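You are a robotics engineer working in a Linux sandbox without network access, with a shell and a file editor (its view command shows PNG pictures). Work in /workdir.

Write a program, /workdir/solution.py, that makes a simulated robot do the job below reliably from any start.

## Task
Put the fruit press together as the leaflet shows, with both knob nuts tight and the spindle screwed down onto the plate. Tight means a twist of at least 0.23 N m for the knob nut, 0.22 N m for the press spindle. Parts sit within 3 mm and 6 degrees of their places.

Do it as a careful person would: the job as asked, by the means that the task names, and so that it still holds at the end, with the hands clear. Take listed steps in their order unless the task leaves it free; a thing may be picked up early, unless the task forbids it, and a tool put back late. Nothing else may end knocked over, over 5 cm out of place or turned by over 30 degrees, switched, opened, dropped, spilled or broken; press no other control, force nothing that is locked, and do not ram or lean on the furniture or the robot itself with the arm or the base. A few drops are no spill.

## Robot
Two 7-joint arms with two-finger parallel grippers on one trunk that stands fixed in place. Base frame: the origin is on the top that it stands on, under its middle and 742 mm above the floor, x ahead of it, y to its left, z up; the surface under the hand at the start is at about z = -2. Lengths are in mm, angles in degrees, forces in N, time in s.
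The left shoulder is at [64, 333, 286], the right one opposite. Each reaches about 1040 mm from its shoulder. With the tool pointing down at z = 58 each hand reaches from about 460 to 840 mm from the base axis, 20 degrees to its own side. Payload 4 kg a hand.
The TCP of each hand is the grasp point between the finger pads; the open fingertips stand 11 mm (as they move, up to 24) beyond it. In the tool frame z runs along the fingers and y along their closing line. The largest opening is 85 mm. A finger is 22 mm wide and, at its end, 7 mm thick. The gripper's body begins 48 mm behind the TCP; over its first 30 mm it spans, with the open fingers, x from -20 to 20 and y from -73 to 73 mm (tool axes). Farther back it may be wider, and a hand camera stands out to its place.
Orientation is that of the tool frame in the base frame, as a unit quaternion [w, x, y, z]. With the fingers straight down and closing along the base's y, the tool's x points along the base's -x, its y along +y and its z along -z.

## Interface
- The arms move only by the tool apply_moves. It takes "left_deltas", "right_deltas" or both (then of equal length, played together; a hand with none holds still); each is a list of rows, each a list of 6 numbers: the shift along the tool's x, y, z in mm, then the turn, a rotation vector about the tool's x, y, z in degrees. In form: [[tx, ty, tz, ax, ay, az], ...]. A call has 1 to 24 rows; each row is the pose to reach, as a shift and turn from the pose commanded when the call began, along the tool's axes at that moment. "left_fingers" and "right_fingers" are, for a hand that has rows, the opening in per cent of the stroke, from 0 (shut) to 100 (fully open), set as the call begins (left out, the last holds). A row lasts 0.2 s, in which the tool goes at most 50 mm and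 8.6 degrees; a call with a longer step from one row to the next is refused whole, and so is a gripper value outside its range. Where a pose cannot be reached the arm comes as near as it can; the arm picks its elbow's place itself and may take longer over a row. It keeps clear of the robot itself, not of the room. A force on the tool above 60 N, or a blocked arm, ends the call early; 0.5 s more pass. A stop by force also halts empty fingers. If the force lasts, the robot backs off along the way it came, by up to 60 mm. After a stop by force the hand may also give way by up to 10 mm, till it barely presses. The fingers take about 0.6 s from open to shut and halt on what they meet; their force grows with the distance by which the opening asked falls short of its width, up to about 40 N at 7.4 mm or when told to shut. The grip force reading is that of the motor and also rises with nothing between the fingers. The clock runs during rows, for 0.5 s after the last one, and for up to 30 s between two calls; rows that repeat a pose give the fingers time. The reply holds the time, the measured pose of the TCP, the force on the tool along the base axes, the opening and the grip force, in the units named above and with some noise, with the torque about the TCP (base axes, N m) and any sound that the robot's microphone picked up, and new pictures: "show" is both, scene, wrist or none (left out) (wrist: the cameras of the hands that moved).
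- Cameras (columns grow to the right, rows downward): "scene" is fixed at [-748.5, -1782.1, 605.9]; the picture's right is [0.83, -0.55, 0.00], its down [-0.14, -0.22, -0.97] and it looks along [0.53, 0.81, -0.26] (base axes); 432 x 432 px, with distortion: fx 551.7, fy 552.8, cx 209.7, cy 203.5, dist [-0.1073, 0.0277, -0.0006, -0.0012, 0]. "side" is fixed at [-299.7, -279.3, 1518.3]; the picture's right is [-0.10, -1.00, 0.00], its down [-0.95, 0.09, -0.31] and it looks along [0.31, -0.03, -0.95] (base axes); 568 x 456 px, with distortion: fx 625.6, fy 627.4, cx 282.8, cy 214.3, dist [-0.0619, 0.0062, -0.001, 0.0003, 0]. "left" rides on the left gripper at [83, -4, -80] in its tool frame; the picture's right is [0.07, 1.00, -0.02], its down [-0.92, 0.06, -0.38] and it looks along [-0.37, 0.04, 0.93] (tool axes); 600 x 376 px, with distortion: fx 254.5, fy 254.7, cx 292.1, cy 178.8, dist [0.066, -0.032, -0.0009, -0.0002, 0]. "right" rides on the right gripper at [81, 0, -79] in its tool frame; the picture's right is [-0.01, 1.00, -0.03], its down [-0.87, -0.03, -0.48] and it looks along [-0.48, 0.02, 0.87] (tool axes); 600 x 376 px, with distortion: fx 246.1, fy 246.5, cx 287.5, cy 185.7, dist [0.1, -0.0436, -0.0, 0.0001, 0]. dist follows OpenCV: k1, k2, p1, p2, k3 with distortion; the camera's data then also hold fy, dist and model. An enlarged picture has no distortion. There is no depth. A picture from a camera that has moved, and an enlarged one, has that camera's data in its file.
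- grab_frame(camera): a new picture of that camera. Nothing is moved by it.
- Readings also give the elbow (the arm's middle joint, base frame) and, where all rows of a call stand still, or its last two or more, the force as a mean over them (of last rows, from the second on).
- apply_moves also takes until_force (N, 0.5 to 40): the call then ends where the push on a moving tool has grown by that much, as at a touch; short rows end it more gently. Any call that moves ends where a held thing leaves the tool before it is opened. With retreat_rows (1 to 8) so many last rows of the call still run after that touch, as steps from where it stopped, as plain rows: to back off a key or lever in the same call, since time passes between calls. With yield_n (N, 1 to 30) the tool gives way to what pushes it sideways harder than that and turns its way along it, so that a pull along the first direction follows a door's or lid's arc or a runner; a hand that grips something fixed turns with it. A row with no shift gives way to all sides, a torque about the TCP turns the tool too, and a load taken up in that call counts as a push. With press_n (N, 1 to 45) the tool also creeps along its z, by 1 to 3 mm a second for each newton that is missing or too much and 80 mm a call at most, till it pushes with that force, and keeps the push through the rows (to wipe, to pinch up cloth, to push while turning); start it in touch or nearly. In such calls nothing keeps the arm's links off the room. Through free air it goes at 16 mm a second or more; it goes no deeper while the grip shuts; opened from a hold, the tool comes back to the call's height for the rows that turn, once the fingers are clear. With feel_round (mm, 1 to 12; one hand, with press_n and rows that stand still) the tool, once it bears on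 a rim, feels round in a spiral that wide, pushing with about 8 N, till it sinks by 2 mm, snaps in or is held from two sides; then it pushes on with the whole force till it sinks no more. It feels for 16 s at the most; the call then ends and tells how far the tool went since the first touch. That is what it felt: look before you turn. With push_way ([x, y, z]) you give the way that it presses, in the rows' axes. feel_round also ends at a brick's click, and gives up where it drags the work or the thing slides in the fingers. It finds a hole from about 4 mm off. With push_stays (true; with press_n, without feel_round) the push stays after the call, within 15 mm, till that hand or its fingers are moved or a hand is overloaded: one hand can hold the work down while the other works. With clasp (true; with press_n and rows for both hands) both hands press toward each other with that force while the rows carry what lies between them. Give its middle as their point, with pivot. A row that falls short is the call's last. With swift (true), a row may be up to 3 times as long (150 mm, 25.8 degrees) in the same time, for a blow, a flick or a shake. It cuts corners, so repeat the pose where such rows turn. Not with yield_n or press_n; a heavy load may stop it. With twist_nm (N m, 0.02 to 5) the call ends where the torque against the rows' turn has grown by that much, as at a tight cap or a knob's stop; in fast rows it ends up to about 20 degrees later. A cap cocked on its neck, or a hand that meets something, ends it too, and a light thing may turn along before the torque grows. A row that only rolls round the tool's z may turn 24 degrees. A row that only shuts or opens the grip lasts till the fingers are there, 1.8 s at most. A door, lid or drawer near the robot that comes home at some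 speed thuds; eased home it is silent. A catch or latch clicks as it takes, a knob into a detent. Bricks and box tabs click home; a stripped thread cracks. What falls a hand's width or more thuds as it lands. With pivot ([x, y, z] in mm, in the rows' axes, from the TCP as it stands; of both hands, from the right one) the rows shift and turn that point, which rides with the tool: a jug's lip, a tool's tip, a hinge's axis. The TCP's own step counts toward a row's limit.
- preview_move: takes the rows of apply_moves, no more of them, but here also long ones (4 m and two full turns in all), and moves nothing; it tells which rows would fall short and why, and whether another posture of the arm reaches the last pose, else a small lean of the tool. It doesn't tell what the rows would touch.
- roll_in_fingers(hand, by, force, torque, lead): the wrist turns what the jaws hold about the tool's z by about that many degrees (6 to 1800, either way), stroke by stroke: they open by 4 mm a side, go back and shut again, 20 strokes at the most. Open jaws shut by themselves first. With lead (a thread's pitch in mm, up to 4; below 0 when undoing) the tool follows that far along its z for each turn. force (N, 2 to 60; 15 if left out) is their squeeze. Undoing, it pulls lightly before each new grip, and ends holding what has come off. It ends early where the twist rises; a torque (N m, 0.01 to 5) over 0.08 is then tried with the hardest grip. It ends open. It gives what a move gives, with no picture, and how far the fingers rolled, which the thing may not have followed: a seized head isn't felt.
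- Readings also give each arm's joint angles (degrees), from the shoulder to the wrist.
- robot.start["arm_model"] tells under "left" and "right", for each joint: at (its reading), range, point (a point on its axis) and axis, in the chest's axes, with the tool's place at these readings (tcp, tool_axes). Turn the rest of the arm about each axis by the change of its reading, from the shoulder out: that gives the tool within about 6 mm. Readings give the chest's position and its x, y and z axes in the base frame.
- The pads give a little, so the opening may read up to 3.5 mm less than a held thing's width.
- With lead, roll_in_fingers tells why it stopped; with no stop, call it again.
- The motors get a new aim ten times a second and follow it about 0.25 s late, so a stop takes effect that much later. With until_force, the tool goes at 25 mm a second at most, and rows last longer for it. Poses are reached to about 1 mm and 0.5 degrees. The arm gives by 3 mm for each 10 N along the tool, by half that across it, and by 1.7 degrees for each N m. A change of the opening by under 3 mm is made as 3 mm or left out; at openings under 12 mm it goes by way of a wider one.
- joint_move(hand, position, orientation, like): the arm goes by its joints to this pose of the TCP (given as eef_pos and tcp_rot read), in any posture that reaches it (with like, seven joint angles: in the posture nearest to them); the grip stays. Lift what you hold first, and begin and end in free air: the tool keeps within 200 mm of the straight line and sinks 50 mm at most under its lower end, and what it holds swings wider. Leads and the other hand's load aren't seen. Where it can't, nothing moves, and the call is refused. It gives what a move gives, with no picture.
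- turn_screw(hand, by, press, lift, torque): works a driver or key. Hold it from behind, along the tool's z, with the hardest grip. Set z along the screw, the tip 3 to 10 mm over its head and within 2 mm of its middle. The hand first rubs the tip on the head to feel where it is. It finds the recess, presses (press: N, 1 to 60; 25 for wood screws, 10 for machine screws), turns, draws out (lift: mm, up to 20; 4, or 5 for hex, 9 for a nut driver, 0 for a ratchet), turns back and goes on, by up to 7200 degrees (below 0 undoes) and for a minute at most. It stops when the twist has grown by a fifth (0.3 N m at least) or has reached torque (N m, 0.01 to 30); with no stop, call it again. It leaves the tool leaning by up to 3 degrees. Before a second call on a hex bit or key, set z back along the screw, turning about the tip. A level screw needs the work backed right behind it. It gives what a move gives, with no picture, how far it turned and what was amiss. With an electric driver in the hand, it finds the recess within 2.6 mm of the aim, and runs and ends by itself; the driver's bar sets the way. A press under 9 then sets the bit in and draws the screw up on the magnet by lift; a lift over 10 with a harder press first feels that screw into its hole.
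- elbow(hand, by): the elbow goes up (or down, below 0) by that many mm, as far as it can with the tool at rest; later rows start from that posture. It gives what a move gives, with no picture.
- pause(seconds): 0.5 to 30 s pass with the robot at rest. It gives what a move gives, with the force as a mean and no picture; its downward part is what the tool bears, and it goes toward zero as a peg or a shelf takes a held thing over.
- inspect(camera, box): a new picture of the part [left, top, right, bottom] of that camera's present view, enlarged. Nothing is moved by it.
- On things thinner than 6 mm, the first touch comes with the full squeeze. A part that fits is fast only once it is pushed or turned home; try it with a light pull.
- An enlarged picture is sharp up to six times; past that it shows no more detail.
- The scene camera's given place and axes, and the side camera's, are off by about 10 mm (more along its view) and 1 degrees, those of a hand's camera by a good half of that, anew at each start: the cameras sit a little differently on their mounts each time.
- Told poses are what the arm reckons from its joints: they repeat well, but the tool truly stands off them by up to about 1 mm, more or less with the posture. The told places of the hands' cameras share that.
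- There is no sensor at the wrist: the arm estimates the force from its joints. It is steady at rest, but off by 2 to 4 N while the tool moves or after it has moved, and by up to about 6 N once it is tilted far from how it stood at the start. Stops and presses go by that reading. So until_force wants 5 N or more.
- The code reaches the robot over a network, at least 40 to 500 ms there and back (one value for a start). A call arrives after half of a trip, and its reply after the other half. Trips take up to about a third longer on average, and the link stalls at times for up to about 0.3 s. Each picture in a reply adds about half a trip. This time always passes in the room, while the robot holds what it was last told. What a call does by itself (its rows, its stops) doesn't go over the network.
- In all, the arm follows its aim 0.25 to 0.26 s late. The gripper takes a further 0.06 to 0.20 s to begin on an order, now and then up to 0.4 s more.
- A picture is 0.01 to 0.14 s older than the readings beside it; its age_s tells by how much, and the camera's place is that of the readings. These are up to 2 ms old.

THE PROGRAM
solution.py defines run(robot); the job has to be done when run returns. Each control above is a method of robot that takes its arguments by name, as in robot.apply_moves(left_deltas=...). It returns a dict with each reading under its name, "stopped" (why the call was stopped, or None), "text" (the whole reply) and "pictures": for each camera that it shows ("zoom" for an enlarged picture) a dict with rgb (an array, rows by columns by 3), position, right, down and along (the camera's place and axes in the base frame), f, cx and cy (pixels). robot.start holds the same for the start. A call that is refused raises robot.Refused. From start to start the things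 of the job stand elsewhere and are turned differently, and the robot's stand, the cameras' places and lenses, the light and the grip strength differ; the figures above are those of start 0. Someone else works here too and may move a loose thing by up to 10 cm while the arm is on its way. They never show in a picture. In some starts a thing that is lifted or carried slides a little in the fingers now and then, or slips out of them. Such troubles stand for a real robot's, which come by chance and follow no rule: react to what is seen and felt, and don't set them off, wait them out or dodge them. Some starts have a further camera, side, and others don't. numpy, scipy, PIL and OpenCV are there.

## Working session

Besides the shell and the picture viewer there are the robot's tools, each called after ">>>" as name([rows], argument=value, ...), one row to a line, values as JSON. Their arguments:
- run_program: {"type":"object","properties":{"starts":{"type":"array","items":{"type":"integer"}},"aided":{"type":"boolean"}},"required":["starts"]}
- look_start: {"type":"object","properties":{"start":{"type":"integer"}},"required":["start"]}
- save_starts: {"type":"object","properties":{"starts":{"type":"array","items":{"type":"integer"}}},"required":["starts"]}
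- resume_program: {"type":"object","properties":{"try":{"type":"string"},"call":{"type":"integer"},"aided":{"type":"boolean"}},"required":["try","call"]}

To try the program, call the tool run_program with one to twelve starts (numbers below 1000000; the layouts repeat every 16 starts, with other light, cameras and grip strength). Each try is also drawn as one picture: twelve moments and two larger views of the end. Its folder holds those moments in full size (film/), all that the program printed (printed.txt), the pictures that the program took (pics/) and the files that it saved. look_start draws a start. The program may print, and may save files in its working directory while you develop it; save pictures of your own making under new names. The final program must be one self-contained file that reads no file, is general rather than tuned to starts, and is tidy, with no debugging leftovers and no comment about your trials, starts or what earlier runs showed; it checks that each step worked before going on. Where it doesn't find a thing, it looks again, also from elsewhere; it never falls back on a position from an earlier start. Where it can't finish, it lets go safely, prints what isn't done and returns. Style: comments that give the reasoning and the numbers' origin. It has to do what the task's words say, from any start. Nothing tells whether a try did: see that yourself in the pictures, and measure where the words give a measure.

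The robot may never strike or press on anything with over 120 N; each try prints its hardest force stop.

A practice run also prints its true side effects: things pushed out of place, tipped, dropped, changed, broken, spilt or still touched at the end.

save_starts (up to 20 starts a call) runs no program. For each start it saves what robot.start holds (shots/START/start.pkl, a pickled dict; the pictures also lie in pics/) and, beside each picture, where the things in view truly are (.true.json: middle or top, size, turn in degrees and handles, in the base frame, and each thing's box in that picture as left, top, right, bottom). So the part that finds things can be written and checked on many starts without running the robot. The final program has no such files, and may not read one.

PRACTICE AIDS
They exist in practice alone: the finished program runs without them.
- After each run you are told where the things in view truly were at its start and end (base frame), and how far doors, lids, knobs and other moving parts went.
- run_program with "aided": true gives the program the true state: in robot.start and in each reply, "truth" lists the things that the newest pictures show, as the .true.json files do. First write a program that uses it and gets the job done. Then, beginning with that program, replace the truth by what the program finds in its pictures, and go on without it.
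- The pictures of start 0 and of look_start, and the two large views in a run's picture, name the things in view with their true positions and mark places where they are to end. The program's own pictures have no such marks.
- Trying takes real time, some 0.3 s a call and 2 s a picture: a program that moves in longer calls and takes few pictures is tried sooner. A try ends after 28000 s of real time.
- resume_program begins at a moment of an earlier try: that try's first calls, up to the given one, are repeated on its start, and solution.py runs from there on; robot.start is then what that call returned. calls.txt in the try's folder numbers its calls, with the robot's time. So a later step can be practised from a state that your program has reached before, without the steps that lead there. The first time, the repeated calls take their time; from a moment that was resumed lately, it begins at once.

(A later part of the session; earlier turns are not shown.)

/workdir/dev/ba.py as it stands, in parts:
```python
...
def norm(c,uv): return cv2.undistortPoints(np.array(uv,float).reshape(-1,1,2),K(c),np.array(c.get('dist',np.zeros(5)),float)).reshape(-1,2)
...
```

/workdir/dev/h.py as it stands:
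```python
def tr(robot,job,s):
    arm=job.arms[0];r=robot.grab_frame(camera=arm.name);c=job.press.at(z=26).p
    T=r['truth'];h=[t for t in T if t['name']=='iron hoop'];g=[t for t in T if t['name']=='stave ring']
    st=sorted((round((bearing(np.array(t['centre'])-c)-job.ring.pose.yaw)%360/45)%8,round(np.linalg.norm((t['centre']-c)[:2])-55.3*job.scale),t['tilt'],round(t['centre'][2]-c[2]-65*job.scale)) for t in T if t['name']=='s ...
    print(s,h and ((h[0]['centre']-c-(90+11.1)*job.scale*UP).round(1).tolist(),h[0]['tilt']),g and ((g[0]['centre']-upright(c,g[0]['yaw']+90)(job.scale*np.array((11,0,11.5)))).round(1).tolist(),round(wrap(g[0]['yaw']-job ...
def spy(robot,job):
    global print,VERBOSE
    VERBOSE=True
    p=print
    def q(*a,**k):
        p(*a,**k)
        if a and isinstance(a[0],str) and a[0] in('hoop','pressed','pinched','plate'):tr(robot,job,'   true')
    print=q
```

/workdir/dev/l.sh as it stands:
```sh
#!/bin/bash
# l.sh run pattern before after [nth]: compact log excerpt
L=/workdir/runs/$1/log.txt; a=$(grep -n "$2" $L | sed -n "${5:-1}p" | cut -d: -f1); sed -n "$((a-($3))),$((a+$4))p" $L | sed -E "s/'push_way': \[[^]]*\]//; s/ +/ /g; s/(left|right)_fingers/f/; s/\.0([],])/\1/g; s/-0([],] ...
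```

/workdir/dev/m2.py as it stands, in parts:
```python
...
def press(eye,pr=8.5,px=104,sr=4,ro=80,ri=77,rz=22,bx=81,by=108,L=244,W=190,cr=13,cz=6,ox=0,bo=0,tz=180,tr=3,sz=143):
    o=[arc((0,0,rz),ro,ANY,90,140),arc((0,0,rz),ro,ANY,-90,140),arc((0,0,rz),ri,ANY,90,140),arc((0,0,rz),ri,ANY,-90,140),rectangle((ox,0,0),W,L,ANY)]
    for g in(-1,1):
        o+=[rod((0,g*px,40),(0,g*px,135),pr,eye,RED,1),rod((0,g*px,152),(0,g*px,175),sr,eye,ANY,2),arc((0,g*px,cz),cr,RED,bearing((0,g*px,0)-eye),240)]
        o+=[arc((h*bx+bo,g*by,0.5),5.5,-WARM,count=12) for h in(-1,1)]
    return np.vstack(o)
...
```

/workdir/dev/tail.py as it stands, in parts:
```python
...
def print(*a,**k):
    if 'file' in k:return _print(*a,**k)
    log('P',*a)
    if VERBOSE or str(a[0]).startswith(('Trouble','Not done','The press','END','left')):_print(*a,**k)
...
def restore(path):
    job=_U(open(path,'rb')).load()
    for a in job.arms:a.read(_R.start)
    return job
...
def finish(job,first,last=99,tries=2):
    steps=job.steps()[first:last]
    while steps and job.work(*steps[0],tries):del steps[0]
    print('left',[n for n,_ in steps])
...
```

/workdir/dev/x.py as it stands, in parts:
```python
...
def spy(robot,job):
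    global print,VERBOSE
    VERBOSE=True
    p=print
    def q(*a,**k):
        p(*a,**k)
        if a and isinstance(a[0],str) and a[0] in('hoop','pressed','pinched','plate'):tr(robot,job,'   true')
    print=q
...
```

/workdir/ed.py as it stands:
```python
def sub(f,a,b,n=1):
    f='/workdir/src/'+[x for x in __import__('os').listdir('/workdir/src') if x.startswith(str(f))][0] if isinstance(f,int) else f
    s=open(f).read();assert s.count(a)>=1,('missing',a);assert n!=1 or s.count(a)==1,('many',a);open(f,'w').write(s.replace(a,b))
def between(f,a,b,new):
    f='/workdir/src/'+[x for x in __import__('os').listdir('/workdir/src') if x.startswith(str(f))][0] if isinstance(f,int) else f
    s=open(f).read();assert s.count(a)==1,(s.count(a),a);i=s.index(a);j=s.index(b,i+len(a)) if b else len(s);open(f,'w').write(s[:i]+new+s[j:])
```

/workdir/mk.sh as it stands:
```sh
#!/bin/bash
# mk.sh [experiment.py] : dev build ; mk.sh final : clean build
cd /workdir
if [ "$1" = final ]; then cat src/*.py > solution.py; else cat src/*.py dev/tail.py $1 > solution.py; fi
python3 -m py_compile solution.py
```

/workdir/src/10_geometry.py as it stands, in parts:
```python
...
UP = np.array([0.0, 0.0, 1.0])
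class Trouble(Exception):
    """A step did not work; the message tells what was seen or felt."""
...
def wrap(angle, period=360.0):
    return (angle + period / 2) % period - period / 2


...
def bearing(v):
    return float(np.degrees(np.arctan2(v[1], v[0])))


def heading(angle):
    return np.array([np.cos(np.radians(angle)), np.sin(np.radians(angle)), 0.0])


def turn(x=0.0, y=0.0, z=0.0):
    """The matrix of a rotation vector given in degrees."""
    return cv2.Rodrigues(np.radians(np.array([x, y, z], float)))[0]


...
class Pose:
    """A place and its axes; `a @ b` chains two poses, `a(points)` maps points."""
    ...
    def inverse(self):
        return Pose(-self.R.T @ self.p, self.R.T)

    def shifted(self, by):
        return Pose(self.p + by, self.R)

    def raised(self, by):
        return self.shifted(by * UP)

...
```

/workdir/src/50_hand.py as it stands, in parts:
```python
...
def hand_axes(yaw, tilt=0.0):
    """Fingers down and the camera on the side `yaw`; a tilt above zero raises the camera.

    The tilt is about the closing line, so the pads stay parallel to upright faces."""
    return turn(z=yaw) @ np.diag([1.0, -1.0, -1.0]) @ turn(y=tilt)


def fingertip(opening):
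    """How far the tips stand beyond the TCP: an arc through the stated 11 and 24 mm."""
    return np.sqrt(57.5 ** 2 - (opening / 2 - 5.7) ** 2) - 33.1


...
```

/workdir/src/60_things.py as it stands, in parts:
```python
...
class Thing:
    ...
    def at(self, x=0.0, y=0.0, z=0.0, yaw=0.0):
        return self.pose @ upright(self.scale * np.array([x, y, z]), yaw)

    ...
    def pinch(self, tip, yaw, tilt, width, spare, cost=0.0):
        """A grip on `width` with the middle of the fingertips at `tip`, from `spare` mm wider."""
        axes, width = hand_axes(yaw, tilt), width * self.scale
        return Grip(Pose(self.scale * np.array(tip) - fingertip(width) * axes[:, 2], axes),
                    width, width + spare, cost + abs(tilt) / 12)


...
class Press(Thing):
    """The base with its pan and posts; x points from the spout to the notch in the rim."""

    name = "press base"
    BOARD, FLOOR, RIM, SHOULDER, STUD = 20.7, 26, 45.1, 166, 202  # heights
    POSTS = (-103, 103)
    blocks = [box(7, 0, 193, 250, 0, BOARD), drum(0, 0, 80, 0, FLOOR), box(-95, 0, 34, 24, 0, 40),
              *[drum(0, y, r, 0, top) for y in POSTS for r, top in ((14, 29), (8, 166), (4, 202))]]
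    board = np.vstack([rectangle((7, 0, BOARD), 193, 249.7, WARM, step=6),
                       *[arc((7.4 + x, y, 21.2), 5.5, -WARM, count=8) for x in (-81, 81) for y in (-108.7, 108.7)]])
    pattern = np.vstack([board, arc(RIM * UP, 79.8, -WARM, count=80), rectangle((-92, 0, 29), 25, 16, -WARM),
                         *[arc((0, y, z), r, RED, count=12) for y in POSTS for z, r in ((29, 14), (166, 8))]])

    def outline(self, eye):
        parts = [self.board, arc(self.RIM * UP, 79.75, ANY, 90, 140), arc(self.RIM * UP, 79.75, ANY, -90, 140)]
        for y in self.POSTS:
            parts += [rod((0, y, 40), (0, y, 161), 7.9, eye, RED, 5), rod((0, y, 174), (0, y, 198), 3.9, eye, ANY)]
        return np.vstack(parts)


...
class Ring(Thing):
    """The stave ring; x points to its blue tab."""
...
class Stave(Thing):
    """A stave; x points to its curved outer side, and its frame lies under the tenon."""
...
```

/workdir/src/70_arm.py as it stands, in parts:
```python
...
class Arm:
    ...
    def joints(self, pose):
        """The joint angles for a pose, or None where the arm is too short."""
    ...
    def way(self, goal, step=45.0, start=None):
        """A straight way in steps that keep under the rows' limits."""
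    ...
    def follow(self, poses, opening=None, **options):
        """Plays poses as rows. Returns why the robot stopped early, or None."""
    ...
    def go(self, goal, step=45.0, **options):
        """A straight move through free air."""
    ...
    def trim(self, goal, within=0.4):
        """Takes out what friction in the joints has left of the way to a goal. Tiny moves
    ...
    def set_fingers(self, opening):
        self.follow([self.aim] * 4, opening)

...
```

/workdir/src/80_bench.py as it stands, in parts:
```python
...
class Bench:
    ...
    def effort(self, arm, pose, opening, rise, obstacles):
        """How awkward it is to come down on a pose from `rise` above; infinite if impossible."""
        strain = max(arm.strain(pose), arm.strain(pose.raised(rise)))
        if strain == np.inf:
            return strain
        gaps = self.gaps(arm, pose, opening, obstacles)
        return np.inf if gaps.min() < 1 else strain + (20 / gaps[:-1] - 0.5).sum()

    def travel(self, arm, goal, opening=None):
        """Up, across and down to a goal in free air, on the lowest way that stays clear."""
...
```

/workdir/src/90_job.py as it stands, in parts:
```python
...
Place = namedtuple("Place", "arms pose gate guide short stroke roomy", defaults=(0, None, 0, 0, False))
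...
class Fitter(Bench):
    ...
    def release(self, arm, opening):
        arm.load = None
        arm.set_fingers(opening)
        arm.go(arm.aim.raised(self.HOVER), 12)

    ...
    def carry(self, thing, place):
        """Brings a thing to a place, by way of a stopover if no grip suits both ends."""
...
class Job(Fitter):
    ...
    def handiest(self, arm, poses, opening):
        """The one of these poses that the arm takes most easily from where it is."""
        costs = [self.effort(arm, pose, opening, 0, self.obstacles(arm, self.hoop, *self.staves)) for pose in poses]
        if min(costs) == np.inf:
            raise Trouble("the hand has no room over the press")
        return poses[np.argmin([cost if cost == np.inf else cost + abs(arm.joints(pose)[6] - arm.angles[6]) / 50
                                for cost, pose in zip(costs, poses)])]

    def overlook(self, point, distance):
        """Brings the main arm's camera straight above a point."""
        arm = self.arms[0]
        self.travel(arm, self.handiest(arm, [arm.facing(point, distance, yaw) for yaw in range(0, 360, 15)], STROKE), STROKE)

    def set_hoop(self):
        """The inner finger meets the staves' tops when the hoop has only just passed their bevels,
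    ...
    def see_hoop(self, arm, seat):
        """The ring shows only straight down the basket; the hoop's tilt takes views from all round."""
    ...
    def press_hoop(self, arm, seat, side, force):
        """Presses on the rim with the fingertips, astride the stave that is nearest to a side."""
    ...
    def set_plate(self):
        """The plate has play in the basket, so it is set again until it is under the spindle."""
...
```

```bash
cd /workdir && cat > /tmp/e.py <<'EOF'
import sys;sys.path.insert(0,'/workdir')
from ed import *
between(90,'    def handiest(','    def overlook(','''    def handiest(self, arm, poses, opening, dislikes=0.0):
        """The one of these poses that the arm takes most easily from where it is."""
        obstacles = self.obstacles(arm, self.hoop, *self.staves)
        costs = np.array([self.effort(arm, pose, opening, 0, obstacles) for pose in poses]) + dislikes
        if min(costs) == np.inf:
            raise Trouble("the hand has no room over the press")
        return poses[np.argmin([cost if cost == np.inf else cost + abs(arm.joints(pose)[6] - arm.angles[6]) / 50
                                for cost, pose in zip(costs, poses)])]

''')
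between(90,'    def set_hoop(','    def see_hoop(','''    def set_hoop(self):
        """The inner finger meets the staves' tops when the hoop has only just passed their bevels,
        so it is let go there. It is a push fit, and the loose staves let it tip. So its highest
        side is pressed down, harder if need be, and it is drawn to the middle, by turns."""
        arm, hoop, ring = self.arms[0], self.hoop, self.ring
        level = (Ring.TOP + Stave.SHOULDER - Stave.TENON) * self.scale
        seat, force = self.press.at(z=Press.FLOOR).raised(level), 24
        if np.linalg.norm((hoop.pose.p - seat.p)[:2]) > 20:
            self.carry(hoop, Place(self.arms, ring.pose.raised(level), (Stave.TOP - Stave.SHOULDER) * self.scale,
                                   short=25 * self.scale))
        ring.filled = True
        for _ in range(12):
            self.see_hoop(arm, seat)
            off, slope = hoop.pose.p - seat.p, -hoop.radius * hoop.pose.R[:2, 2]
            astray = max(off[:2], (ring.pose.p - seat.p)[:2], key=np.linalg.norm)
            print('hoop', off, slope, (ring.pose.p - seat.p)[:2], round(ring.pose.yaw - seat.yaw, 1))
            if off[2] + np.linalg.norm(slope) > 2.5:
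                self.press_hoop(arm, seat, bearing(slope), force)
                force = min(force + 6, 40)
            elif off[2] - np.linalg.norm(slope) < -3:
                self.pinch_basket(arm, seat, bearing(slope), rock=4)
            elif np.linalg.norm(astray) > 1.4:
                self.pinch_basket(arm, seat, bearing(-astray))
            else:
                return
        raise Trouble("the hoop doesn't settle on the staves' shoulders")

''')
between(90,'    def press_hoop(','    def set_plate(','''    def press_hoop(self, arm, seat, side, force):
        """Presses on the rim with the fingertips, astride the stave that is nearest to a side.
        They draw the hoop to the middle on the way, or its far side would miss the shoulders."""
        hoop, opening, poses, dislikes = self.hoop, 34 * self.scale + 5, [], []
        for slot, half in product(self.ring.pose.yaw + np.array(self.SLOTS), (0, 180)):
            # From 53 outward, the fingertips cover the rim and miss the corners of the next staves.
            rim = hoop.pose(hoop.pose.R.T @ heading(slot) * (53, 53, 0) * self.scale + hoop.height * UP)
            poses.append(Pose(rim + 11 * heading(slot) + fingertip(opening) * UP, hand_axes(slot + half)))
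            dislikes.append(abs(wrap(slot - side)))
        touch = self.handiest(arm, poses, opening, dislikes)
        self.travel(arm, touch.raised(50), opening)
        arm.go(touch.raised(15), 12)
        drop = touch.p[2] - fingertip(opening) - hoop.height - seat.p[2]
        middle = touch.shifted((self.ring.pose.p - hoop.pose.p) * (1, 1, 0) * np.clip(drop / 10, 0, 1))
        corners = [touch.raised(-1), middle.raised(-2 - max(drop, 0) / 3), middle.raised(-drop - 0.3 * force)]  # the arm's give
        arm.follow([pose for a, b in zip([arm.aim] + corners, corners) for pose in arm.way(b, 2, a)], until_force=force)
        print('pressed', round(wrap(bearing(touch.p - seat.p) - self.ring.pose.yaw)), arm.pose.p - middle.p, arm.pose.p[2] - fingertip(opening) - self.hoop.height - seat.p[2], arm.force)
        for _ in range(2):
            arm.follow(arm.way(Pose((*arm.pose.p[:2], touch.p[2] + 50), touch.R), 10))

    def pinch_basket(self, arm, seat, side, rock=0):
        """Pinching a stave against the hoop stands both upright in the hand's middle, and the ring
        follows the stave. Rocking it outward in its slot lifts the hoop's far side over the shoulders."""
        slots = [(slot, half) for slot in self.SLOTS if slot % 180 != 90 for half in (90, -90)]  # not at the posts
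        grips = [self.hoop.pinch(55.1 * heading(slot) + 6 * UP, slot + half, 0, 14.2, 26) for slot, half in slots]
        opening = grips[0].opening
        goal = self.handiest(arm, [seat @ grip.pose for grip in grips], opening,
                             [abs(wrap(seat.yaw + slot - side)) for slot, _ in slots])
        self.travel(arm, goal.raised(self.HOVER), opening)
        arm.go(goal, 5, until_force=self.TOUCH)
        arm.trim(goal)
        arm.set_fingers(0)
        if rock:
            tenon = self.slot(bearing(goal.p - seat.p) - seat.yaw).pose.raised(Stave.TENON * self.scale)
            arm.follow([tenon @ Pose(R=turn(y=rock * share)) @ tenon.inverse() @ arm.aim
                        for share in np.minimum(np.r_[1:8, 7:-1:-1, 0] / 4, 1)])
        print('pinched', round(wrap(bearing(goal.p - seat.p) - seat.yaw)), rock, arm.pose.p - goal.p, arm.opening, arm.force)
        self.release(arm, opening)

''')
EOF
python3 /tmp/e.py; cat dev/h.py > dev/x.py; cat >> dev/x.py <<'EOF'
def main(robot):
    job=restore('/workdir/runs/046_start0/ck_hoop.pkl');arm=job.arms[0];arm.aim=arm.pose;arm.parked=False;job.arms[1].parked=True
    spy(robot,job);job.hoop.pose=job.press.at(z=116)
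    finish(job,10,11,1)
EOF
./mk.sh dev/x.py
```

```text
(no output)
```

>>> resume_program(try="046_start0", call=304, aided=true)

```text
start 0: the program ran to its end; ended at 1091 s after 214 calls; force stops 0; side effects: none; picture: runs/048_start0/film.png
truly, at the start (base frame, mm): stave ring middle [199.0, -766.0, 9.0], turned -91.0 degrees; stave middle [139.0, -482.0, 57.0], turned 49.0 degrees; stave middle [108.0, -518.0, 57.0], turned 49.0 degrees; stave middle [78.0, -553.0, 57.0], turned 49.0 degrees; stave middle [48.0, -588.0, 57.0], turned 49.0 degrees; stave middle [183.0, -520.0, 57.0], turned -128.0 degrees; stave middle [152.0, -555.0, 57.0], turned -131.0 degrees; stave middle [122.0, -591.0, 57.0], turned -131.0 degrees; stave middle [92.0, -626.0, 57.0], turned -131.0 degrees; iron hoop middle [304.0, -48.0, 8.0], turned -105.0 degrees; pressing plate middle [340.0, 133.0, 46.0], turned -63.0 degrees; cross beam middle [122.0, -67.0, 13.0], turned -95.0 degrees; knob nut middle [155.0, 217.0, 6.0], turned -84.0 degrees; knob nut middle [258.0, 179.0, 6.0], turned -114.0 degrees; press spindle middle [293.0, -550.0, 48.0], turned 132.0 degrees; leaflet middle [498.0, -239.0, 138.0], turned -90.0 degrees
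truly, at the end (base frame, mm): stave ring middle [287.0, -290.0, 33.0], turned -93.0 degrees; stave middle [327.0, -292.0, 82.0], turned -93.0 degrees; stave middle [238.0, -324.0, 82.0], turned 132.0 degrees; stave middle [311.0, -327.0, 82.0], turned -139.0 degrees; stave middle [274.0, -340.0, 82.0], turned 177.0 degrees; stave middle [315.0, -254.0, 82.0], turned -48.0 degrees; stave middle [225.0, -287.0, 82.0], turned 88.0 degrees; stave middle [242.0, -252.0, 82.0], turned 43.0 degrees; stave middle [279.0, -239.0, 82.0], turned -3.0 degrees; iron hoop middle [277.0, -289.0, 117.0], turned -128.0 degrees; pressing plate middle [340.0, 133.0, 46.0], turned -63.0 degrees; cross beam middle [122.0, -67.0, 13.0], turned -95.0 degrees; knob nut middle [155.0, 217.0, 6.0], turned -84.0 degrees; knob nut middle [258.0, 179.0, 6.0], turned -114.0 degrees; press spindle middle [293.0, -550.0, 48.0], turned 132.0 degrees; leaflet middle [498.0, -239.0, 138.0], turned -90.0 degrees
 1.07] -1.3
   true ([2.9, 1.9, -0.1], 1) ([-0.2, 0.6, -0.2], -1.6) 8 5:-3/3
pinched 135 0 [-0.11 -0.   -0.46] 12.0 [-1.1  0.8  0.4]
   true ([2.9, 1.9, 0.9], 1) ([-0.2, 0.6, -0.2], -1.6) 8 5:-3/3
hoop [1.81 1.86 0.14] [-0.86 -0.66] [-0.4   1.01] -1.4
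   true ([2.9, 1.9, -0.1], 1) ([-0.2, 0.6, -0.2], -1.6) 8 5:-3/3
pinched -45 0 [-0.14  0.25  0.34] 12.0 [-2.3  1.   1.9]
   true ([-0.1, 0.9, 0.9], 0) ([-1.2, -1.5, -0.2], -0.6) 8 
hoop [-0.89  0.76  0.49] [-0.31 -0.75] [-1.75 -1.1 ] -0.0
   true ([-0.1, 0.9, -0.1], 1) ([-1.2, -1.5, -0.2], -0.6) 8 
pinched 45 0 [ 0.3  -0.24  0.24] 12.0 [-0.2  1.3  1.9]
   true ([-1.1, 0.9, 0.9], 0) ([-1.2, -0.5, -0.2], -0.6) 8 
hoop [-1.2   0.28  0.59] [-0.59 -0.81] [-1.81 -1.24] -0.1
   true ([-1.1, 0.9, -0.1], 1) ([-1.2, -0.5, -0.2], -0.6) 8 
pinched 45 0 [0.5  0.16 0.04] 12.0 [-1.7 -1.   1.5]
   true ([-1.1, 0.9, -0.1], 1) ([-1.2, -0.5, -0.2], -0.6) 8 
hoop [-0.91  0.33  0.57] [-0.41 -1.04] [-1.49 -0.72] -0.2
   true ([-0.1, 0.9, -0.1], 1) ([-1.2, -0.5, -0.2], -0.6) 8 
pinched 45 0 [ 0.3  -0.14  0.04] 12.0 [-0.8  0.5  1.7]
   true ([-0.1, -0.1, -0.1], 1) ([-1.2, -0.5, -0.2], -0.6) 8 
hoop [-0.72 -0.02  0.36] [-0.57 -0.75] [-1.48 -0.85] -0.7
   true ([-0.1, 0.9, -0.1], 1) ([-1.2, -0.5, -0.2], -0.6) 8 
pinched 45 0 [ 0.2   0.06 -0.16] 12.0 [-1.4  1.1  0.3]
   true ([-1.1, -0.1, -0.1], 1) ([-1.2, -0.5, -0.2], -0.6) 8 
hoop [-0.95  0.04  0.5 ] [-0.51 -0.98] [-1.46 -1.02] -0.5
   true ([-0.1, -0.1, -0.1], 1) ([-1.2, -0.5, -0.2], -0.6) 8 
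pinched 45 0 [-0.1   0.16 -0.06] 12.0 [-0.1  0.5  1. ]
   true ([-1.1, -0.1, -0.1], 1) ([-1.2, -0.5, -0.2], -0.6) 8 
hoop [-1.09 -0.17  0.26] [-1.06 -1.38] [-1.7  -1.06] -0.4
   true ([-0.1, -0.1, -0.1], 1) ([-1.2, -0.5, -0.2], -0.6) 8 
pinched 45 0 [ 0.4  -0.04 -0.36] 12.0 [-1.3  0.3  0.6]
   true ([-0.1, -0.1, -0.1], 1) ([-0.2, -0.5, -0.2], -0.6) 8 
hoop [-0.6  -0.04  0.52] [-0.47 -0.67] [-1.27 -0.77] -0.2
   true ([-0.1, -0.1, 0.9], 1) ([-0.2, -0.5, -0.2], -0.6) 8 
pinched 45 0 [ 0.    0.36 -0.26] 12.0 [-1.6 -0.1  0.4]
   true ([-0.1, -0.1, 0.9], 1) ([-0.2, -0.5, -0.2], -0.6) 8 
hoop [-0.8  -0.11  0.49] [-0.72 -1.2 ] [-1.33 -0.75] -0.3
   true ([-0.1, -0.1, 0.9], 1) ([-0.2, -0.5, -0.2], -0.6) 8 
pinched 45 0 [ 0.4  -0.24 -0.36] 12.0 [-0.4  0.6  1.7]
   true ([-0.1, -0.1, 0.9], 1) ([-0.2, -0.5, -0.2], -0.6) 8 
Trouble with the hoop: the hoop doesn't settle on the staves' shoulders
left ['the hoop']
END ring:0.7/0 stave8:1.5/1 hoop:0.9/1 plate:429.0/0 beam:311.4/0 nut2:464.6/0 spindle:294.6/0
```

```bash
cd /workdir && head -8 runs/048_start0/printed.txt | cut -c1-150; dev/l.sh 048_start0 "P pressed" 3 3
```

```text
hoop [ 0.5   7.63 19.08] [-0.55 -4.17] [0.15 1.36] -0.1
   true ([0.9, 8.9, 18.9], 4) ([0.8, 1.5, -0.2], -0.6) 8 5:-4/3 6:-5/4 7:-2/3
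pressed -90 [  0.93  -1.04 -22.55] 0.02998605666614651 [-2.8 -2.2 19.4]
   true ([5.9, 2.9, 0.9], 1) ([0.8, 1.6, -0.2], -1.6) 8 3:-1/2 4:-4/4 5:-5/5 6:-3/2
hoop [5.12 4.44 0.3 ] [-1.21 -1.27] [-0.32  1.23] -0.9
   true ([5.9, 4.9, -0.1], 1) ([0.8, 1.6, -0.2], -1.6) 8 4:-4/4 5:-6/5 6:-4/3
pinched 135 0 [0.19 0.1  0.44] 12.0 [ 0.4 -1.1  2.6]
   true ([2.9, 1.9, -0.1], 1) ([-0.2, 0.6, -0.2], -1.6) 8 5:-3/3
[13] r (4,[0,0,35,0,0,0]) -> [274.7,-339.5,187.2] F [-0.3,1.8,1.4] Tz 0.0 op 36.4 0.2 
[14] r (24,[-6.3,-0.1,41.1,0,0,0]) {until_force: 24} -> [274.7,-346.1,150.8] F [-2.1,-0.2,15.9] Tz -0.02 op 34.8 5.2 
[15] r (2,[0,0,3.7,0,0,0]) {until_force: 24} -> [275.7,-346.8,149.4] F [-2.8,-2.2,19.4] Tz 0.1 op 34.8 3.4 
[15] P pressed -90 [ 0.93 -1.04 -22.55] 0.02998605666614651 [-2.8 -2.2 19.4]
[16] P true ([5.9,2.9,0.9],1) ([0.8,1.6,-0.2],-1.6) 8 3:-1/2 4:-4/4 5:-5/5 6:-3/2
[17] r (8,[-1,1,-79.8,0,0,0]) -> [275.4,-345.9,167.9] F [-1.9,0,-0.8] Tz -0.08 op 36.4 0.1 stopped in row 3 (right hand): the held thing left the tool; the commanded pose
[18] r (6,[-0.1,0.1,-54.1,0.1,0.1,0]) -> [275.4,-345.7,222.3] F [0,0.2,-1.8] Tz -0.07 op 36.4 0.0 
```

```bash
cd /workdir && cat > /tmp/e.py <<'EOF'
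import sys;sys.path.insert(0,'/workdir')
from ed import *
sub(90,'''        for _ in range(12):
            self.see_hoop(arm, seat)''','''        for leeway in np.linspace(1.2, 2.3, 12):  # of the 3 mm that are allowed
            self.see_hoop(arm, seat)''')
sub(90,"elif np.linalg.norm(astray) > 1.4:","elif np.linalg.norm(astray) > leeway:")
sub(90,"        arm.go(touch.raised(15), 12)\n","        arm.go(touch.raised(10), 12)\n")
sub(90,"arm.way(b, 2, a)","arm.way(b, 2.5, a)")
sub(90,'''        opening = grips[0].opening
        goal = self.handiest(arm, [seat @ grip.pose for grip in grips], opening,
''','''        opening, beyond = grips[0].opening, seat.shifted((seat.p - self.ring.pose.p) * (0.4, 0.4, 0))  # for the slot's play
        goal = self.handiest(arm, [beyond @ grip.pose for grip in grips], opening,
''')
sub(60,"45.1, 166, 202","45.1, 168, 202")
sub(60,"(8, 166), (4, 202)","(8, 168), (4, 202)")
EOF
python3 /tmp/e.py; cat dev/tz.py; for s in 1 3 6; do python3 dev/tz.py 046_start$s | cut -c1-1500; done
```

```text
import re,sys
out=[];on=False
for l in open(f'/workdir/runs/{sys.argv[1]}/log.txt'):
    if 'STEP' in l:
        on='nut' in l or 'spindle' in l
        if on:out.append('\n'+l.split('STEP')[1].strip()+':')
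    if not on:continue
    m=re.search(r'fit \d+ (knob nut|press spindle)  .* at \[ *\S+ +\S+ +(\S+?) *\]',l)
    if m:out.append(f'| z{float(m[2]):.1f}')
    m=re.search(r'apply . \((\d+), \[(.*?)\]\) (.*?)->.*Tz (\S+) op (\S+) (\S+)',l)
    if m and float(m[6])>30:
        a=float(m[2].split(',')[-1]);out.append((f'{a:.0f}/{m[1]}' if abs(a)>3 else '+' if a else '')+('S'+re.search(r'row (\d+)',l)[1] if 'stopped in row' in l else '')+('=' if abs(a)>3 else '')+m[4])
print(' '.join(out))

knob nut 1: | z-3.5 | z-3.4 0.03 -0.19 -0.03 0.01 -0.11 0.01 180/23=0.01 0.0 | z195.3 -0.03 180/8=0.04 | z194.3 -0.07 180/8=-0.07 | z194.1 -0.04 180/9=0.0 | z193.4 -0.22 180/8=-0.02 | z192.5 -0.16 180/9=-0.01 | z192.3 -0.08 180/9=-0.15 | z191.4 -0.16 180/8=-0.15 | z190.7 -0.05 180/8=-0.19 | z190.1 -0.03 180/8=0.02 | z189.6 -0.15 180/8S6=0.05 +0.39 +0.37 +0.4 +0.63 -0.21 +0.0 +0.12 +0.06 +0.32 +0.64 0.72 -0.03 +0.95 0.3 0.22 +0.5 0.03 +0.77 0.25 0.31 +0.68 0.14 +0.8 0.1 +0.69 0.3 -0.03 +0.54 0.19 +0.59 -0.16 +0.32 +0.19 +0.44 | z189.3 -0.39 199/9S2=-0.55 +0.4 +0.72 0.12 +0.79 0.56 0.44 0.14 +1.04 0.38 0.54 0.28 0.2 +0.65 0.56 0.28 0.36 +0.51 0.26 +0.66 0.59 0.29 0.59 0.3 +0.8 0.46 0.35 0.46 0.06 +0.51 0.47 +0.85 0.59 0.43 -0.04 +0.63 0.04 +0.83 0.62 0.46 -0.05 +0.73 0.5 0.32 -0.13 +0.52 0.5 0.49 0.3 +0.47 +0.61 0.22 +0.79 0.11 +0.49 +0.66 0.5 -0.04 +0.35 | z189.0 -0.18 146/7S1=-0.81 +0.22 +0.41 +0.44 +0.41 +0.31 +0.17 +0.2 +0.11 +0.09 +-0.38 +0.3 +0.67 0.22 +0.93 0.0 +0.98 0.77 0.28 0.22 0.73 0.09 
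knob nut 2: | z-3.4 | z-3.3 0.0 -0.13 -0.12 -0.14 -0.07 -0.05 180/23=0.16 0.18 | z195.3 -0.1 180/8=-0.01 | z194.4 -0.1 180/9=-0.08 | z194.0 -0.01 180/8=0.1 | z193.3 -0.02 180/8=0.04 | z192.8 -0.16 179/8=-0.08 | z192.1 -0.02 180/9=0.05 | z191.5 -0.08 180/8=-0.06 | z190.9 0.0 180/8=-0.09 | z190.6 -0.04 180/8=-0.01 | z189.8 0.07 180/8S8=-0.57 +0.08 +0.49 +0.12 +0.34 +0.36 +0.35 +0.17 +0.23 +0.04 +-0.03 +0.03 +0.38 +0.3 +0.52 0.46 +0.37 +0.61 0.31 +0.7 0.53 0.42 0.39 +0.64 0.38 +0.75 0.54 0.3 0.39 +0.65 0.34 | z189.5 0.11 177/8S1=-0.34 +0.66 0.19 +0.86 0.36 0.42 0.46 +0.77 0.41 0.21 +1.12 0.67 0.74 0.2 0.12 0.48 
the spindle: | z2.5 | z2.9 0.13 0.04 -0.07 0.16 0.03 -0.1 180/23=-0.02 -0.03 | z176.7 0.01 157/7=0.06 | z173.9 -0.03 181/9=0.02 | z170.2 0.08 180/9=-0.11 | z166.5 0.16 180/8=0.08 | z162.7 -0.06 181/9=-0.01 | z159.1 -0.01 180/8=0.06 | z155.2 0.01 180/9=-0.01 | z151.6 0.04 120/24S21=-0.25 +-0.01 +0.39 +0.48 +0.46 +0.45 +0.44 +0.47 +0.48 +0.49 +0.5 +0.53 +0.54 +0.56 +0.58 0.55 +0.55 +0.57 0.57 0.56 0.54 +0.57 0.55 +0.6 0.6 0.6 0.57 0.55 0.54

knob nut 1: | z-2.6 | z-2.7 0.14 0.11 0.06 0.16 0.05 0.11 0.18 180/10=0.06 0.06 | z191.2 0.01 180/8=0.1 | z190.3 0.18 180/8=0.09 | z189.7 0.03 180/8=0.16 | z189.4 0.09 180/8=0.14 | z188.9 0.04 180/9=0.09 | z188.0 0.0 180/8=0.09 | z187.4 0.0 180/9=0.14 | z186.7 0.06 179/8=0.07 | z185.9 -0.05 180/8=0.15 | z185.6 0.14 180/8=-0.02 | z185.0 -0.07 180/9S2=-0.33 +0.44 +0.32 +0.61 0.05 +1.0 0.5 0.98 0.48 0.52 1.04 
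knob nut 2: | z-2.6 | z-2.7 0.05 -0.01 -0.02 0.02 0.13 0.08 180/23=0.1 0.11 | z191.2 0.01 180/8=0.05 | z190.2 0.02 180/8=0.17 | z190.0 0.01 180/8=-0.01 | z189.3 0.08 180/8=0.14 | z188.7 0.04 180/8=0.11 | z188.1 0.0 179/8=-0.01 | z187.3 0.02 180/8=0.12 | z186.6 0.17 180/8=0.07 | z186.3 0.02 180/8=0.06 | z185.3 0.16 180/8=-0.01 | z184.8 0.16 120/24S3=-0.21 +0.23 +0.39 +0.29 +0.8 0.14 +0.57 +-0.22 +-0.21 +0.41 +0.58 +0.67 0.81 0.18 +1.03 0.33 0.7 -0.12 +0.0 +1.15 0.89 0.09 0.1 +0.08 +1.36 1.01 0.12 -0.15 +0.57 +1.2 0.39 1.15 -0.07 0.83 0.26 
the spindle: | z3.0 | z2.8 0.08 0.02 0.03 0.01 0.04 +0.05 0.07 +0.09 +0.07 +0.09 +0.04 +0.13 0.17 +0.07 +0.05 0.05 +0.15 +0.12 +0.13 +0.16 +0.16 0.18 +0.13 +0.09 +0.12 +0.16 0.09 0.04 0.03 0.07 +0.08 0.03 -0.02 0.03 -0.03 0.0 0.04 +0.06 +0.02 +0.06 +0.06 0.22 +0.16 +0.18 0.15 +0.09 +0.1 +0.06 +0.06 +0.15 0.11 0.13 +0.1 0.17 0.07 0.21 0.15 0.1 0.07 +0.07 0.1 -0.05 +0.05 0.08 | z3.0 | z3.3 0.12 0.14 0.18 0.01 +0.11 0.22 +0.12 +0.13 +0.11 0.15 +0.04 +0.03 +0.03 +0.06 0.17 0.18 0.13 +0.12 +0.09 +0.08 +0.2 +0.11 0.06 +0.09 +0.1 +0.09 0.09 0.14 +0.09 +0.15 +0.12 +0.15 +0.08 +0.05 0.07 +0.1 +0.09 0.11 +0.07 +0.13 +0.08 0.08 0.04 0.04 +0.08 0.05 +0.09 0.09 0.1 0.09 0.1 0.15 0.19 0.17 | z3.2 | z3.0 0.14 0.1 0.02 0.01 +0.16 0.11 0.22 0.11 0.05 +0.01 0.01 0.13 0.1 0.03 0.0 0.0 0.03 0.01 0.12 0.15 +0.18 +0.19 0.19 +0.18 +0.12 +0.16 0.14 0.12 0.03 +0.05 +0.08 +0.05 +0.14 0.16 +0.11 +0.12 +0.15 +0.11 0.08 +0.07 +0.04 0.08 +0.22 +0.17 +0.08 +0.11 +0.18 0.09 0.1 +0.12 +0.17 +0.17 +0.1 +0.08 +0.06 0.07 0.05

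knob nut 1: | z-10.1 | z-10.1 0.25 0.01 -0.05 0.2 0.21 +0.09 +0.06 +0.15 +0.21 +0.19 0.2 180/23=0.1 0.03 | z179.0 0.17 180/8=0.03 | z178.0 0.12 180/9=-0.08 | z177.5 -0.05 180/8=0.01 | z177.1 -0.01 180/8=0.03 | z176.6 -0.11 180/9=0.06 | z175.9 -0.03 180/8=-0.04 | z175.3 0.01 180/8=0.08 | z174.6 -0.08 180/9=-0.03 | z174.1 0.0 180/9=0.05 | z173.6 -0.14 180/8=0.04 | z172.7 -0.03 180/9=-0.17 | z172.5 -0.08 180/8S8=-0.5 +0.59 -0.04 +0.47 +0.39 +0.29 +0.4 +0.63 0.27 +0.51 +0.67 0.37 +0.78 0.51 0.39 0.32 +0.6 0.45 0.55 0.44 +0.77 0.67 0.52 0.5 0.54 0.43 
knob nut 2: | z-10.1 | z-10.1 0.22 -0.1 -0.06 -0.09 0.15 0.16 180/23=0.15 0.12 | z179.3 0.14 180/8=0.15 | z178.6 -0.03 180/8=0.02 | z177.8 -0.09 180/8=0.01 | z177.3 -0.03 180/8=-0.09 | z176.6 -0.07 180/8=0.11 | z176.0 -0.02 180/8=0.09 | z175.2 -0.02 180/8=-0.01 | z175.1 -0.07 180/8=0.18 | z174.6 0.07 180/9=0.0 | z173.9 -0.11 180/9=-0.06 | z173.0 -0.1 180/8=0.0 | z172.7 0.06 180/8S8=-0.6 +0.3 +0.63 0.08 +0.33 +0.7 0.31 +0.63 0.57 0.52 0.52 0.43 0.4 +0.61 0.61 0.49 0.44 0.23 +0.55 0.29 +0.74 0.29 +0.86 0.53 0.4 0.51 0.4 0.4 +0.79 0.55 0.46 0.35 0.36 +0.71 0.53 0.43 0.37 +0.93 0.67 0.47 0.51 0.44 0.47 
the spindle: | z-4.5 | z-4.6 0.17 -0.17 0.06 -0.07 +0.09 +0.19 0.02 180/23=0.16 0.13 | z163.5 0.07 154/7=0.23 | z160.8 0.09 182/9=0.1 | z156.8 0.12 180/9=0.14 | z153.1 0.08 182/9=0.15 | z149.3 0.2 178/8=0.11 | z146.2 0.17 181/9=0.17 | z142.3 0.22 179/8=0.21 | z139.3 0.0 180/8=0.3 | z135.3 0.23 119/24S4=-0.07 +0.1 +0.27 +0.42 +0.42 +0.38 +0.4 +0.44 +0.44 +0.5 +0.45 +0.48 +0.54 +0.52 +0.59 +0.51 +0.52 +0.59 +0.54 +0.59 +0.62 | z135.3 0.12 119/24S2=-0.05 +0.29 +0.32 +0.4 +0.38 +0.39 +0.7 +0.84 0.83 0.83 0.81 0.81 0.79
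```

```bash
cd /workdir && for s in 4 5; do python3 dev/tz.py 046_start$s | cut -c1-900 | head -3; done; for s in 0 1 3 4 5 6 7 8; do echo $s $(grep -m3 "_fingers': 0.0" runs/046_start$s/log.txt | sed -E 's/.* op (\S+ \S+).*/\1;/'); done;  dev/l.sh 046_start5 "STEP the spindle" 0 60 | grep -v "^\[[0-9]*\] . (6," | cut -c1-150
```

```text
knob nut 1: | z-0.2 | z-0.2 -0.03 -0.49 -0.28 -0.19 -0.08 -0.07 0.06 171/23=-0.03 -0.26 +-0.12 +-0.42 -171/24=-0.11 -0.17 0.04 0.04 0.11 172/23=-0.06 -0.11 | z191.3 -0.02 180/8=-0.14 | z190.6 -0.12 180/8=-0.25 | z190.1 -0.14 180/8=-0.19 | z189.5 -0.24 180/8=-0.15 | z188.9 -0.09 180/8=-0.1 | z188.2 -0.18 180/8=-0.12 | z187.8 -0.18 180/9=-0.31 | z187.3 -0.13 180/9=-0.26 | z186.4 -0.3 180/8=-0.15 | z186.0 -0.22 180/8=-0.17 | z185.7 -0.1 180/9=-0.14 | z184.7 -0.09 180/9=-0.22 | z184.1 -0.19 180/8=-0.12 | z183.8 -0.1 180/8=-0.16 | z183.1 -0.21 180/8S4=-0.63 +0.12 +-0.11 +0.41 -0.27 +-0.19 +0.38 +0.19 +0.3 +0.3 +0.5 0.54 0.23 0.06 +0.16 +0.57 -0.03 +0.47 0.43 0.4 -0.06 +0.18 +0.36 +0.4 +0.44 0.23 +0.45 -0.08 +-0.33 +0.29 +0.01 | z182.7 0.1 88/4S3=-0.26 +0.27 +0.33 +0.32 +0.34 +0.23 +0.3 +0.25 +0.45 0.14 +0.38 +0.21 +-0.01 +0.18 +0.05 +0.1 +-0.01 +0.02 +-0.08 +-0.07 +-0.22 +-0.04 | z182.6 -0.12
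knob nut 2: | z-0.2 | z-0.2 -0.1 -0.51 -0.27 0.01 -0.02 0.04 0.06 +-0.03 -0.03 +-0.02 +-0.18 +-0.18 -0.19 +-0.2 +-0.27 -0.27 +-0.17 -0.03 +-0.01 +-0.08

knob nut 1: | z-7.3 | z-7.4 -0.03 -0.01 0.03 -0.02 -0.11 -0.03 180/23=0.07 0.08 | z181.7 -0.2 180/8S4=0.16 +0.06 +0.01 +0.02 +0.03 +0.05 +0.08 +0.11 +0.05 +0.04 +0.05 +0.04 +0.17 +0.17 +0.19 +0.15 +0.13 +0.05 +0.01 +-0.03 +-0.04 | z181.7 -0.13 239/11=0.04 | z180.6 0.09 180/8=-0.03 | z180.1 -0.06 180/9=-0.14 | z179.5 0.03 180/8=-0.29 | z178.7 -0.04 180/8=0.06 | z177.8 0.02 180/8=-0.03 | z177.4 -0.05 180/9=-0.1 | z177.1 0.07 180/8=-0.02 | z176.3 -0.05 180/8=0.0 | z175.8 0.08 120/24S12=0.11 +0.52 0.12 +0.18 +0.21 +0.32 +0.19 +0.15 +-0.11 +-0.11 +0.11 +-0.03 +-0.29 +-0.23 +-0.02 +0.32 +0.46 +0.02 +0.71 0.16 +0.73 -0.12 +0.34 +0.81 0.63 0.48 0.53 0.3 0.38 
knob nut 2: | z-7.4 | z-7.5 -0.09 -0.16 -0.07 0.01 0.0 +-0.02 +0.18 0.07 169/23=0.11 0.09 | z182.2 0.12 180/8=0.03 | z181.4 0.03 180/8=0.04 | z180.8 -0.14 180/8=-0.08 | z180.1 0.1 180/9=0.01 | z179.7 -0.02 180/8=0.07 | z179.3 -0.09 180/8=0.14 | z178.2 -0.23 180/8S7=0.07 +0.05 +0.11 +0.18 +0.08 +0.13 +0.14 +0.15 +0.22 +0.22 +0.22 +0.24 +0.2 +0.14 +0.09 +0.1 +0.09 +0.09 +0.04 +-0.02 +0.08 | z178.2 0.12 205/10=-0.09 | z177.0 0.07 180/8=0.0 | z176.7 -0.08 180/8=0.07 | z176.0 -0.15 180/9S4=-0.18 +0.25 +0.46 +0.09 +0.28 +0.26 +-0.12 +0.06 +0.12 +-0.01 +0.23 +0.36 +0.23 +0.14 +0.27 +0.72 0.49 -0.03 +0.71 0.28 +0.04 +0.52 +0.31 +0.47 | z176.2 0.31 88/4S2=-0.14 +0.67 0.01 +0.34 +0.5 +0.46 +0.2 +0.32 +0.48 +0.31 +0.36 +0.23 +0.38 +-0.05 +0.26 +-0.08 +0.13 +-0.39 +-0.11 +-0.31 +0.19 +0.55 0.3 | z175.7 0.21 117/24S2=-0.14 +0.62 0.42 +1.0 0.7 0.61 0.6 0.54 0.55 
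0 14.8 39.7; 9.6 39.7; 9.6 39.3;
1 15.8 43.5; 10.6 43.8; 10.6 43.7;
3 15.7 93.8; 10.4 93.7; 10.4 92.9;
4 15.1 35.7; 10.0 36.0; 10.0 35.0;
5 15.2 39.6; 10.0 40.0; 10.0 40.0;
6 15.1 57.7; 10.1 57.9; 10.1 57.5;
7 15.2 69.9; 10.1 70.0;
8 14.8 62.3; 9.7 63.3; 31.2 62.9;
[858] STEP the spindle
[858] TAKE press spindle [302. 254. -1.55] right cost 2.7 grip [ 0. 0. 94.36] yaw 0 tilt 0
[859] joint r -> [301.7,254.1,186.2] F [0.8,-0.2,0.2] Tz -0.17 op 45.2 0.1 
[860] r (3,[0,0,23.9,0,0,0]) {f: 43.6} -> [301.7,254,162.5] F [0,0,0.1] Tz -0.06 op 37.2 0.0 
[861] fit 197 press spindle 0.97 108 x [ 1.05 1.68 -0.22 0. 0. -1.22] at [300.44 255.22 -1.77] yaw 82.8 lean 0.0 TRUE-fit [-0.4,-0.2,-1.4] tilt 0
[862] r (8,[1,-1.7,32.2,0,0,1.2]) {until_force: 12} -> [299.8,255.5,130.7] F [0.8,-0.6,1.3] Tz 0.08 op 37.2 0.2 
[863] fit 198 press spindle 0.90 108 x [-0.32 0. -0.38 0. 0. -0.02] at [300.39 254.9 -2.15] yaw 82.8 lean 0.0 TRUE-fit [-0.4,0.1,-1] tilt 0
[864] r (9,[-0.3,0,38.4,0,0,0]) {until_force: 12} -> [300.4,254.5,91.8] F [-0.1,0.1,0] Tz 0.2 op 37.2 0.1 
[865] r (4,[0,0,0,0,0,0]) {f: 0.0} -> [300.4,254.6,92.1] F [0,0.1,0.4] Tz 0.17 op 22.8 39.2 
[866] r (9,[0,0,-78,0,0,0]) -> [300.5,254.9,170.2] F [0.1,0.6,-0.2] Tz -0.06 op 22.8 39.6 
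[867] fit 199 press spindle HELD 0.85 108 x [-0.18 0.08 -0.55 0. 0. 0.04] at [300.27 255.18 75.4 ] yaw 82.8 lean 0.1 TRUE-fit [-0.3,-0.1,-0.6] tilt 0
[868] r (5,[0,0,-117.3,0,0,0]) -> [300.1,254.6,287.4] F [-0.3,-1.5,-0.1] Tz -0.18 op 22.8 40.1 
[869] joint r -> [372.1,-122.2,301.4] F [1.1,-0.7,-0.6] Tz 0.04 op 22.8 39.9 
[870] r (2,[0,0,0,0,0,0]) -> [372.2,-121.8,301.2] F [1.2,-0.6,-0.5] Tz 0.03 op 22.8 39.4 
[871] fit 200 press spindle HELD 0.92 108 x [-0.09 -0.21 0.19 0. 0. 0.06] at [ 371.99 -121.79 206.59] yaw 91.4 lean 0.2 TRUE-fit [-0.1,0.8,0.2] tilt 0
[872] r (5,[0.1,-0.3,21.2,0,0,0.1]) -> [371.9,-122,280.2] F [0.6,-0.1,-0.6] Tz 0.08 op 22.8 39.7 
[873] fit 201 press spindle HELD 0.95 108 x [ 0.14 -0.21 -0.43 0. 0. 0.04] at [ 371.9 -121.85 185.16] yaw 91.4 lean 0.2 TRUE-fit [0,0.8,0.6] tilt 0
[874] r (19,[0,0,0,0,0,0]) {press_n: 8,} -> [372.5,-121.7,273.6] F [2.1,-0.9,6.1] Tz 0.07 op 22.8 39.4 
[875] r (3,[-0.1,-0.5,-6.6,-0.3,0.1,-0.2]) -> [371.1,-121.7,276.1] F [0.4,-0.5,-0.9] Tz -0.07 op 22.8 39.9 
[876] r (3,[-0.2,1,-4.1,0.2,0.3,0.2]) -> [372.4,-122.3,280.5] F [0.8,-0.3,-0.6] Tz -0.15 op 22.8 40.0 
[877] r (2,[-0.1,-0.2,-0.4,0,0,0]) -> [372.3,-122.4,280.4] F [0.7,-0.3,-0.7] Tz -0.15 op 22.8 39.8 
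[878] fit 202 press spindle HELD 0.95 108 x [-0.04 0.26 -0.13 0. 0. -0.45] at [ 372.17 -121.62 185.23] yaw 90.9 lean 0.4 TRUE-fit [-0.2,0.9,-0.4] tilt
[880] r (19,[0,0,0,0,0,0]) {press_n: 8,} -> [372.7,-121.9,273.7] F [-0.6,-0.8,7.3] Tz 0.02 op 22.8 40.0 
[881] r (3,[-0.1,-0.9,-7.2,-0.2,-0.3,-0.1]) -> [370.4,-122.8,277.7] F [1.1,-0.2,-0.6] Tz -0.02 op 22.8 40.1 
[882] r (2,[0.7,1.5,-3.1,0.3,-0.1,0]) -> [372.4,-121.6,280.8] F [1.4,1.1,-0.2] Tz -0.01 op 22.8 39.3 
[883] r (2,[0.1,0.3,0.1,0,0,0]) -> [372.4,-121.6,280.9] F [1.3,1.3,-0.1] Tz -0.01 op 22.8 39.7 
[884] fit 203 press spindle HELD 0.94 108 x [-0.01 0.08 -0.06 0. 0. -0.02] at [ 371.93 -121.65 185.67] yaw 91.3 lean 0.3 TRUE-fit [-0.1,0.6,0.1] tilt 
[887] r (19,[0,0,0,0,0,0]) {press_n: 8,} -> [372.8,-119.7,274.7] F [0.7,-3.7,8.2] Tz -0.27 op 22.8 39.2 
[888] r (3,[0.6,-1,-6.1,-0.2,0,0]) -> [371.3,-118.2,276.9] F [0.2,-0.1,-0.7] Tz -0.4 op 22.8 39.6 
[889] r (3,[-0.9,0.5,-3.9,0.1,-0.1,0]) -> [372.1,-119.4,281.6] F [0.2,-0.9,-1.6] Tz -0.36 op 22.8 39.3 
[890] r (2,[-2.8,0.3,0,0,0,-0.2]) -> [372.5,-121.5,281] F [0.3,-0.7,-1] Tz -0.29 op 22.8 39.5 
[891] fit 204 press spindle HELD 0.77 108 x [ 0.1 -0.12 -0.22 0. 0. -0.14] at [ 372.68 -121.16 185.55] yaw 91.7 lean 0.1 TRUE-fit [0.4,-0.8,0.3] tilt 
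[896] r (19,[0,0,0,0,0,0]) {press_n: 8,} -> [372.3,-124.8,278.8] F [1.5,-0.3,7.3] Tz 0.0 op 22.8 39.6 
[897] r (2,[-0.4,-0.3,-2.1,0.1,0.1,0.4]) -> [372.2,-125.2,278.8] F [2.8,1,3.3] Tz 0.0 op 22.8 40.5 
[898] r (2,[3.2,0.2,-0.1,0,0,-0.2]) -> [372.1,-122.9,278.7] F [1.3,-2.4,2.9] Tz -0.03 op 22.8 40.1 
[899] fit 205 press spindle HELD 0.59 108 x [ 0.19 -0.22 -0.93 0. 0. -0.07] at [ 372.37 -123.04 182.32] yaw 91.1 lean 0.3 TRUE-fit [-0.4,-1.2,0.5] til
[902] r (19,[0,0,0,0,0,0]) {press_n: 8,} -> [369.9,-121.3,278.6] F [-0.5,-0.9,8.7] Tz 0.01 op 22.8 39.7 
[903] r (3,[-0.6,0,-5.9,-0.1,0.3,-0.1]) -> [369.9,-123.2,280.6] F [0.6,0.1,-1] Tz -0.08 op 22.8 40.1 
[904] r (3,[1.3,0,-3.9,0.1,-0.4,-0.1]) -> [369.7,-121.6,284.3] F [-0.8,-0.5,-0.4] Tz -0.19 op 22.8 40.2 
[905] r (2,[-0.4,2,2.5,0,0,0.2]) -> [371.5,-122.2,282] F [0.4,-0.5,0.2] Tz -0.09 op 22.8 40.5 
[906] fit 206 press spindle HELD 0.59 108 x [0.09 0.22 0.02 0. 0. 0.1 ] at [ 371.54 -121.99 185.65] yaw 91.7 lean 0.2 TRUE-fit [0.5,-1.2,1.2] tilt 3
[909] r (19,[0,0,0,0,0,0]) {press_n: 8,} -> [374.8,-121.7,278.5] F [-0.5,-0.1,7.4] Tz 0.1 op 22.8 40.0 
[910] r (2,[-0.4,-0.1,-3.3,0,0,-0.1]) -> [374.7,-122.3,278.8] F [0.4,0.1,0.1] Tz 0.05 op 22.8 39.9 
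[911] r (2,[0.2,0,-3.1,-0.1,0.1,-0.1]) -> [374.6,-122.4,281.2] F [-0.1,1,-0.7] Tz 0.04 op 22.8 39.9 
[912] r (2,[-0.1,-2.6,-0.1,0,0,-0.2]) -> [371.9,-122.5,281.6] F [0.9,1.3,-0.6] Tz -0.04 op 22.8 39.8 
[913] fit 207 press spindle HELD 0.60 108 x [ 0.04 -0.27 0.25 0. 0. -0.03] at [ 372.07 -122.11 185.5 ] yaw 91.7 lean 0.1 TRUE-fit [-0.1,-2,0.3] tilt 3
```

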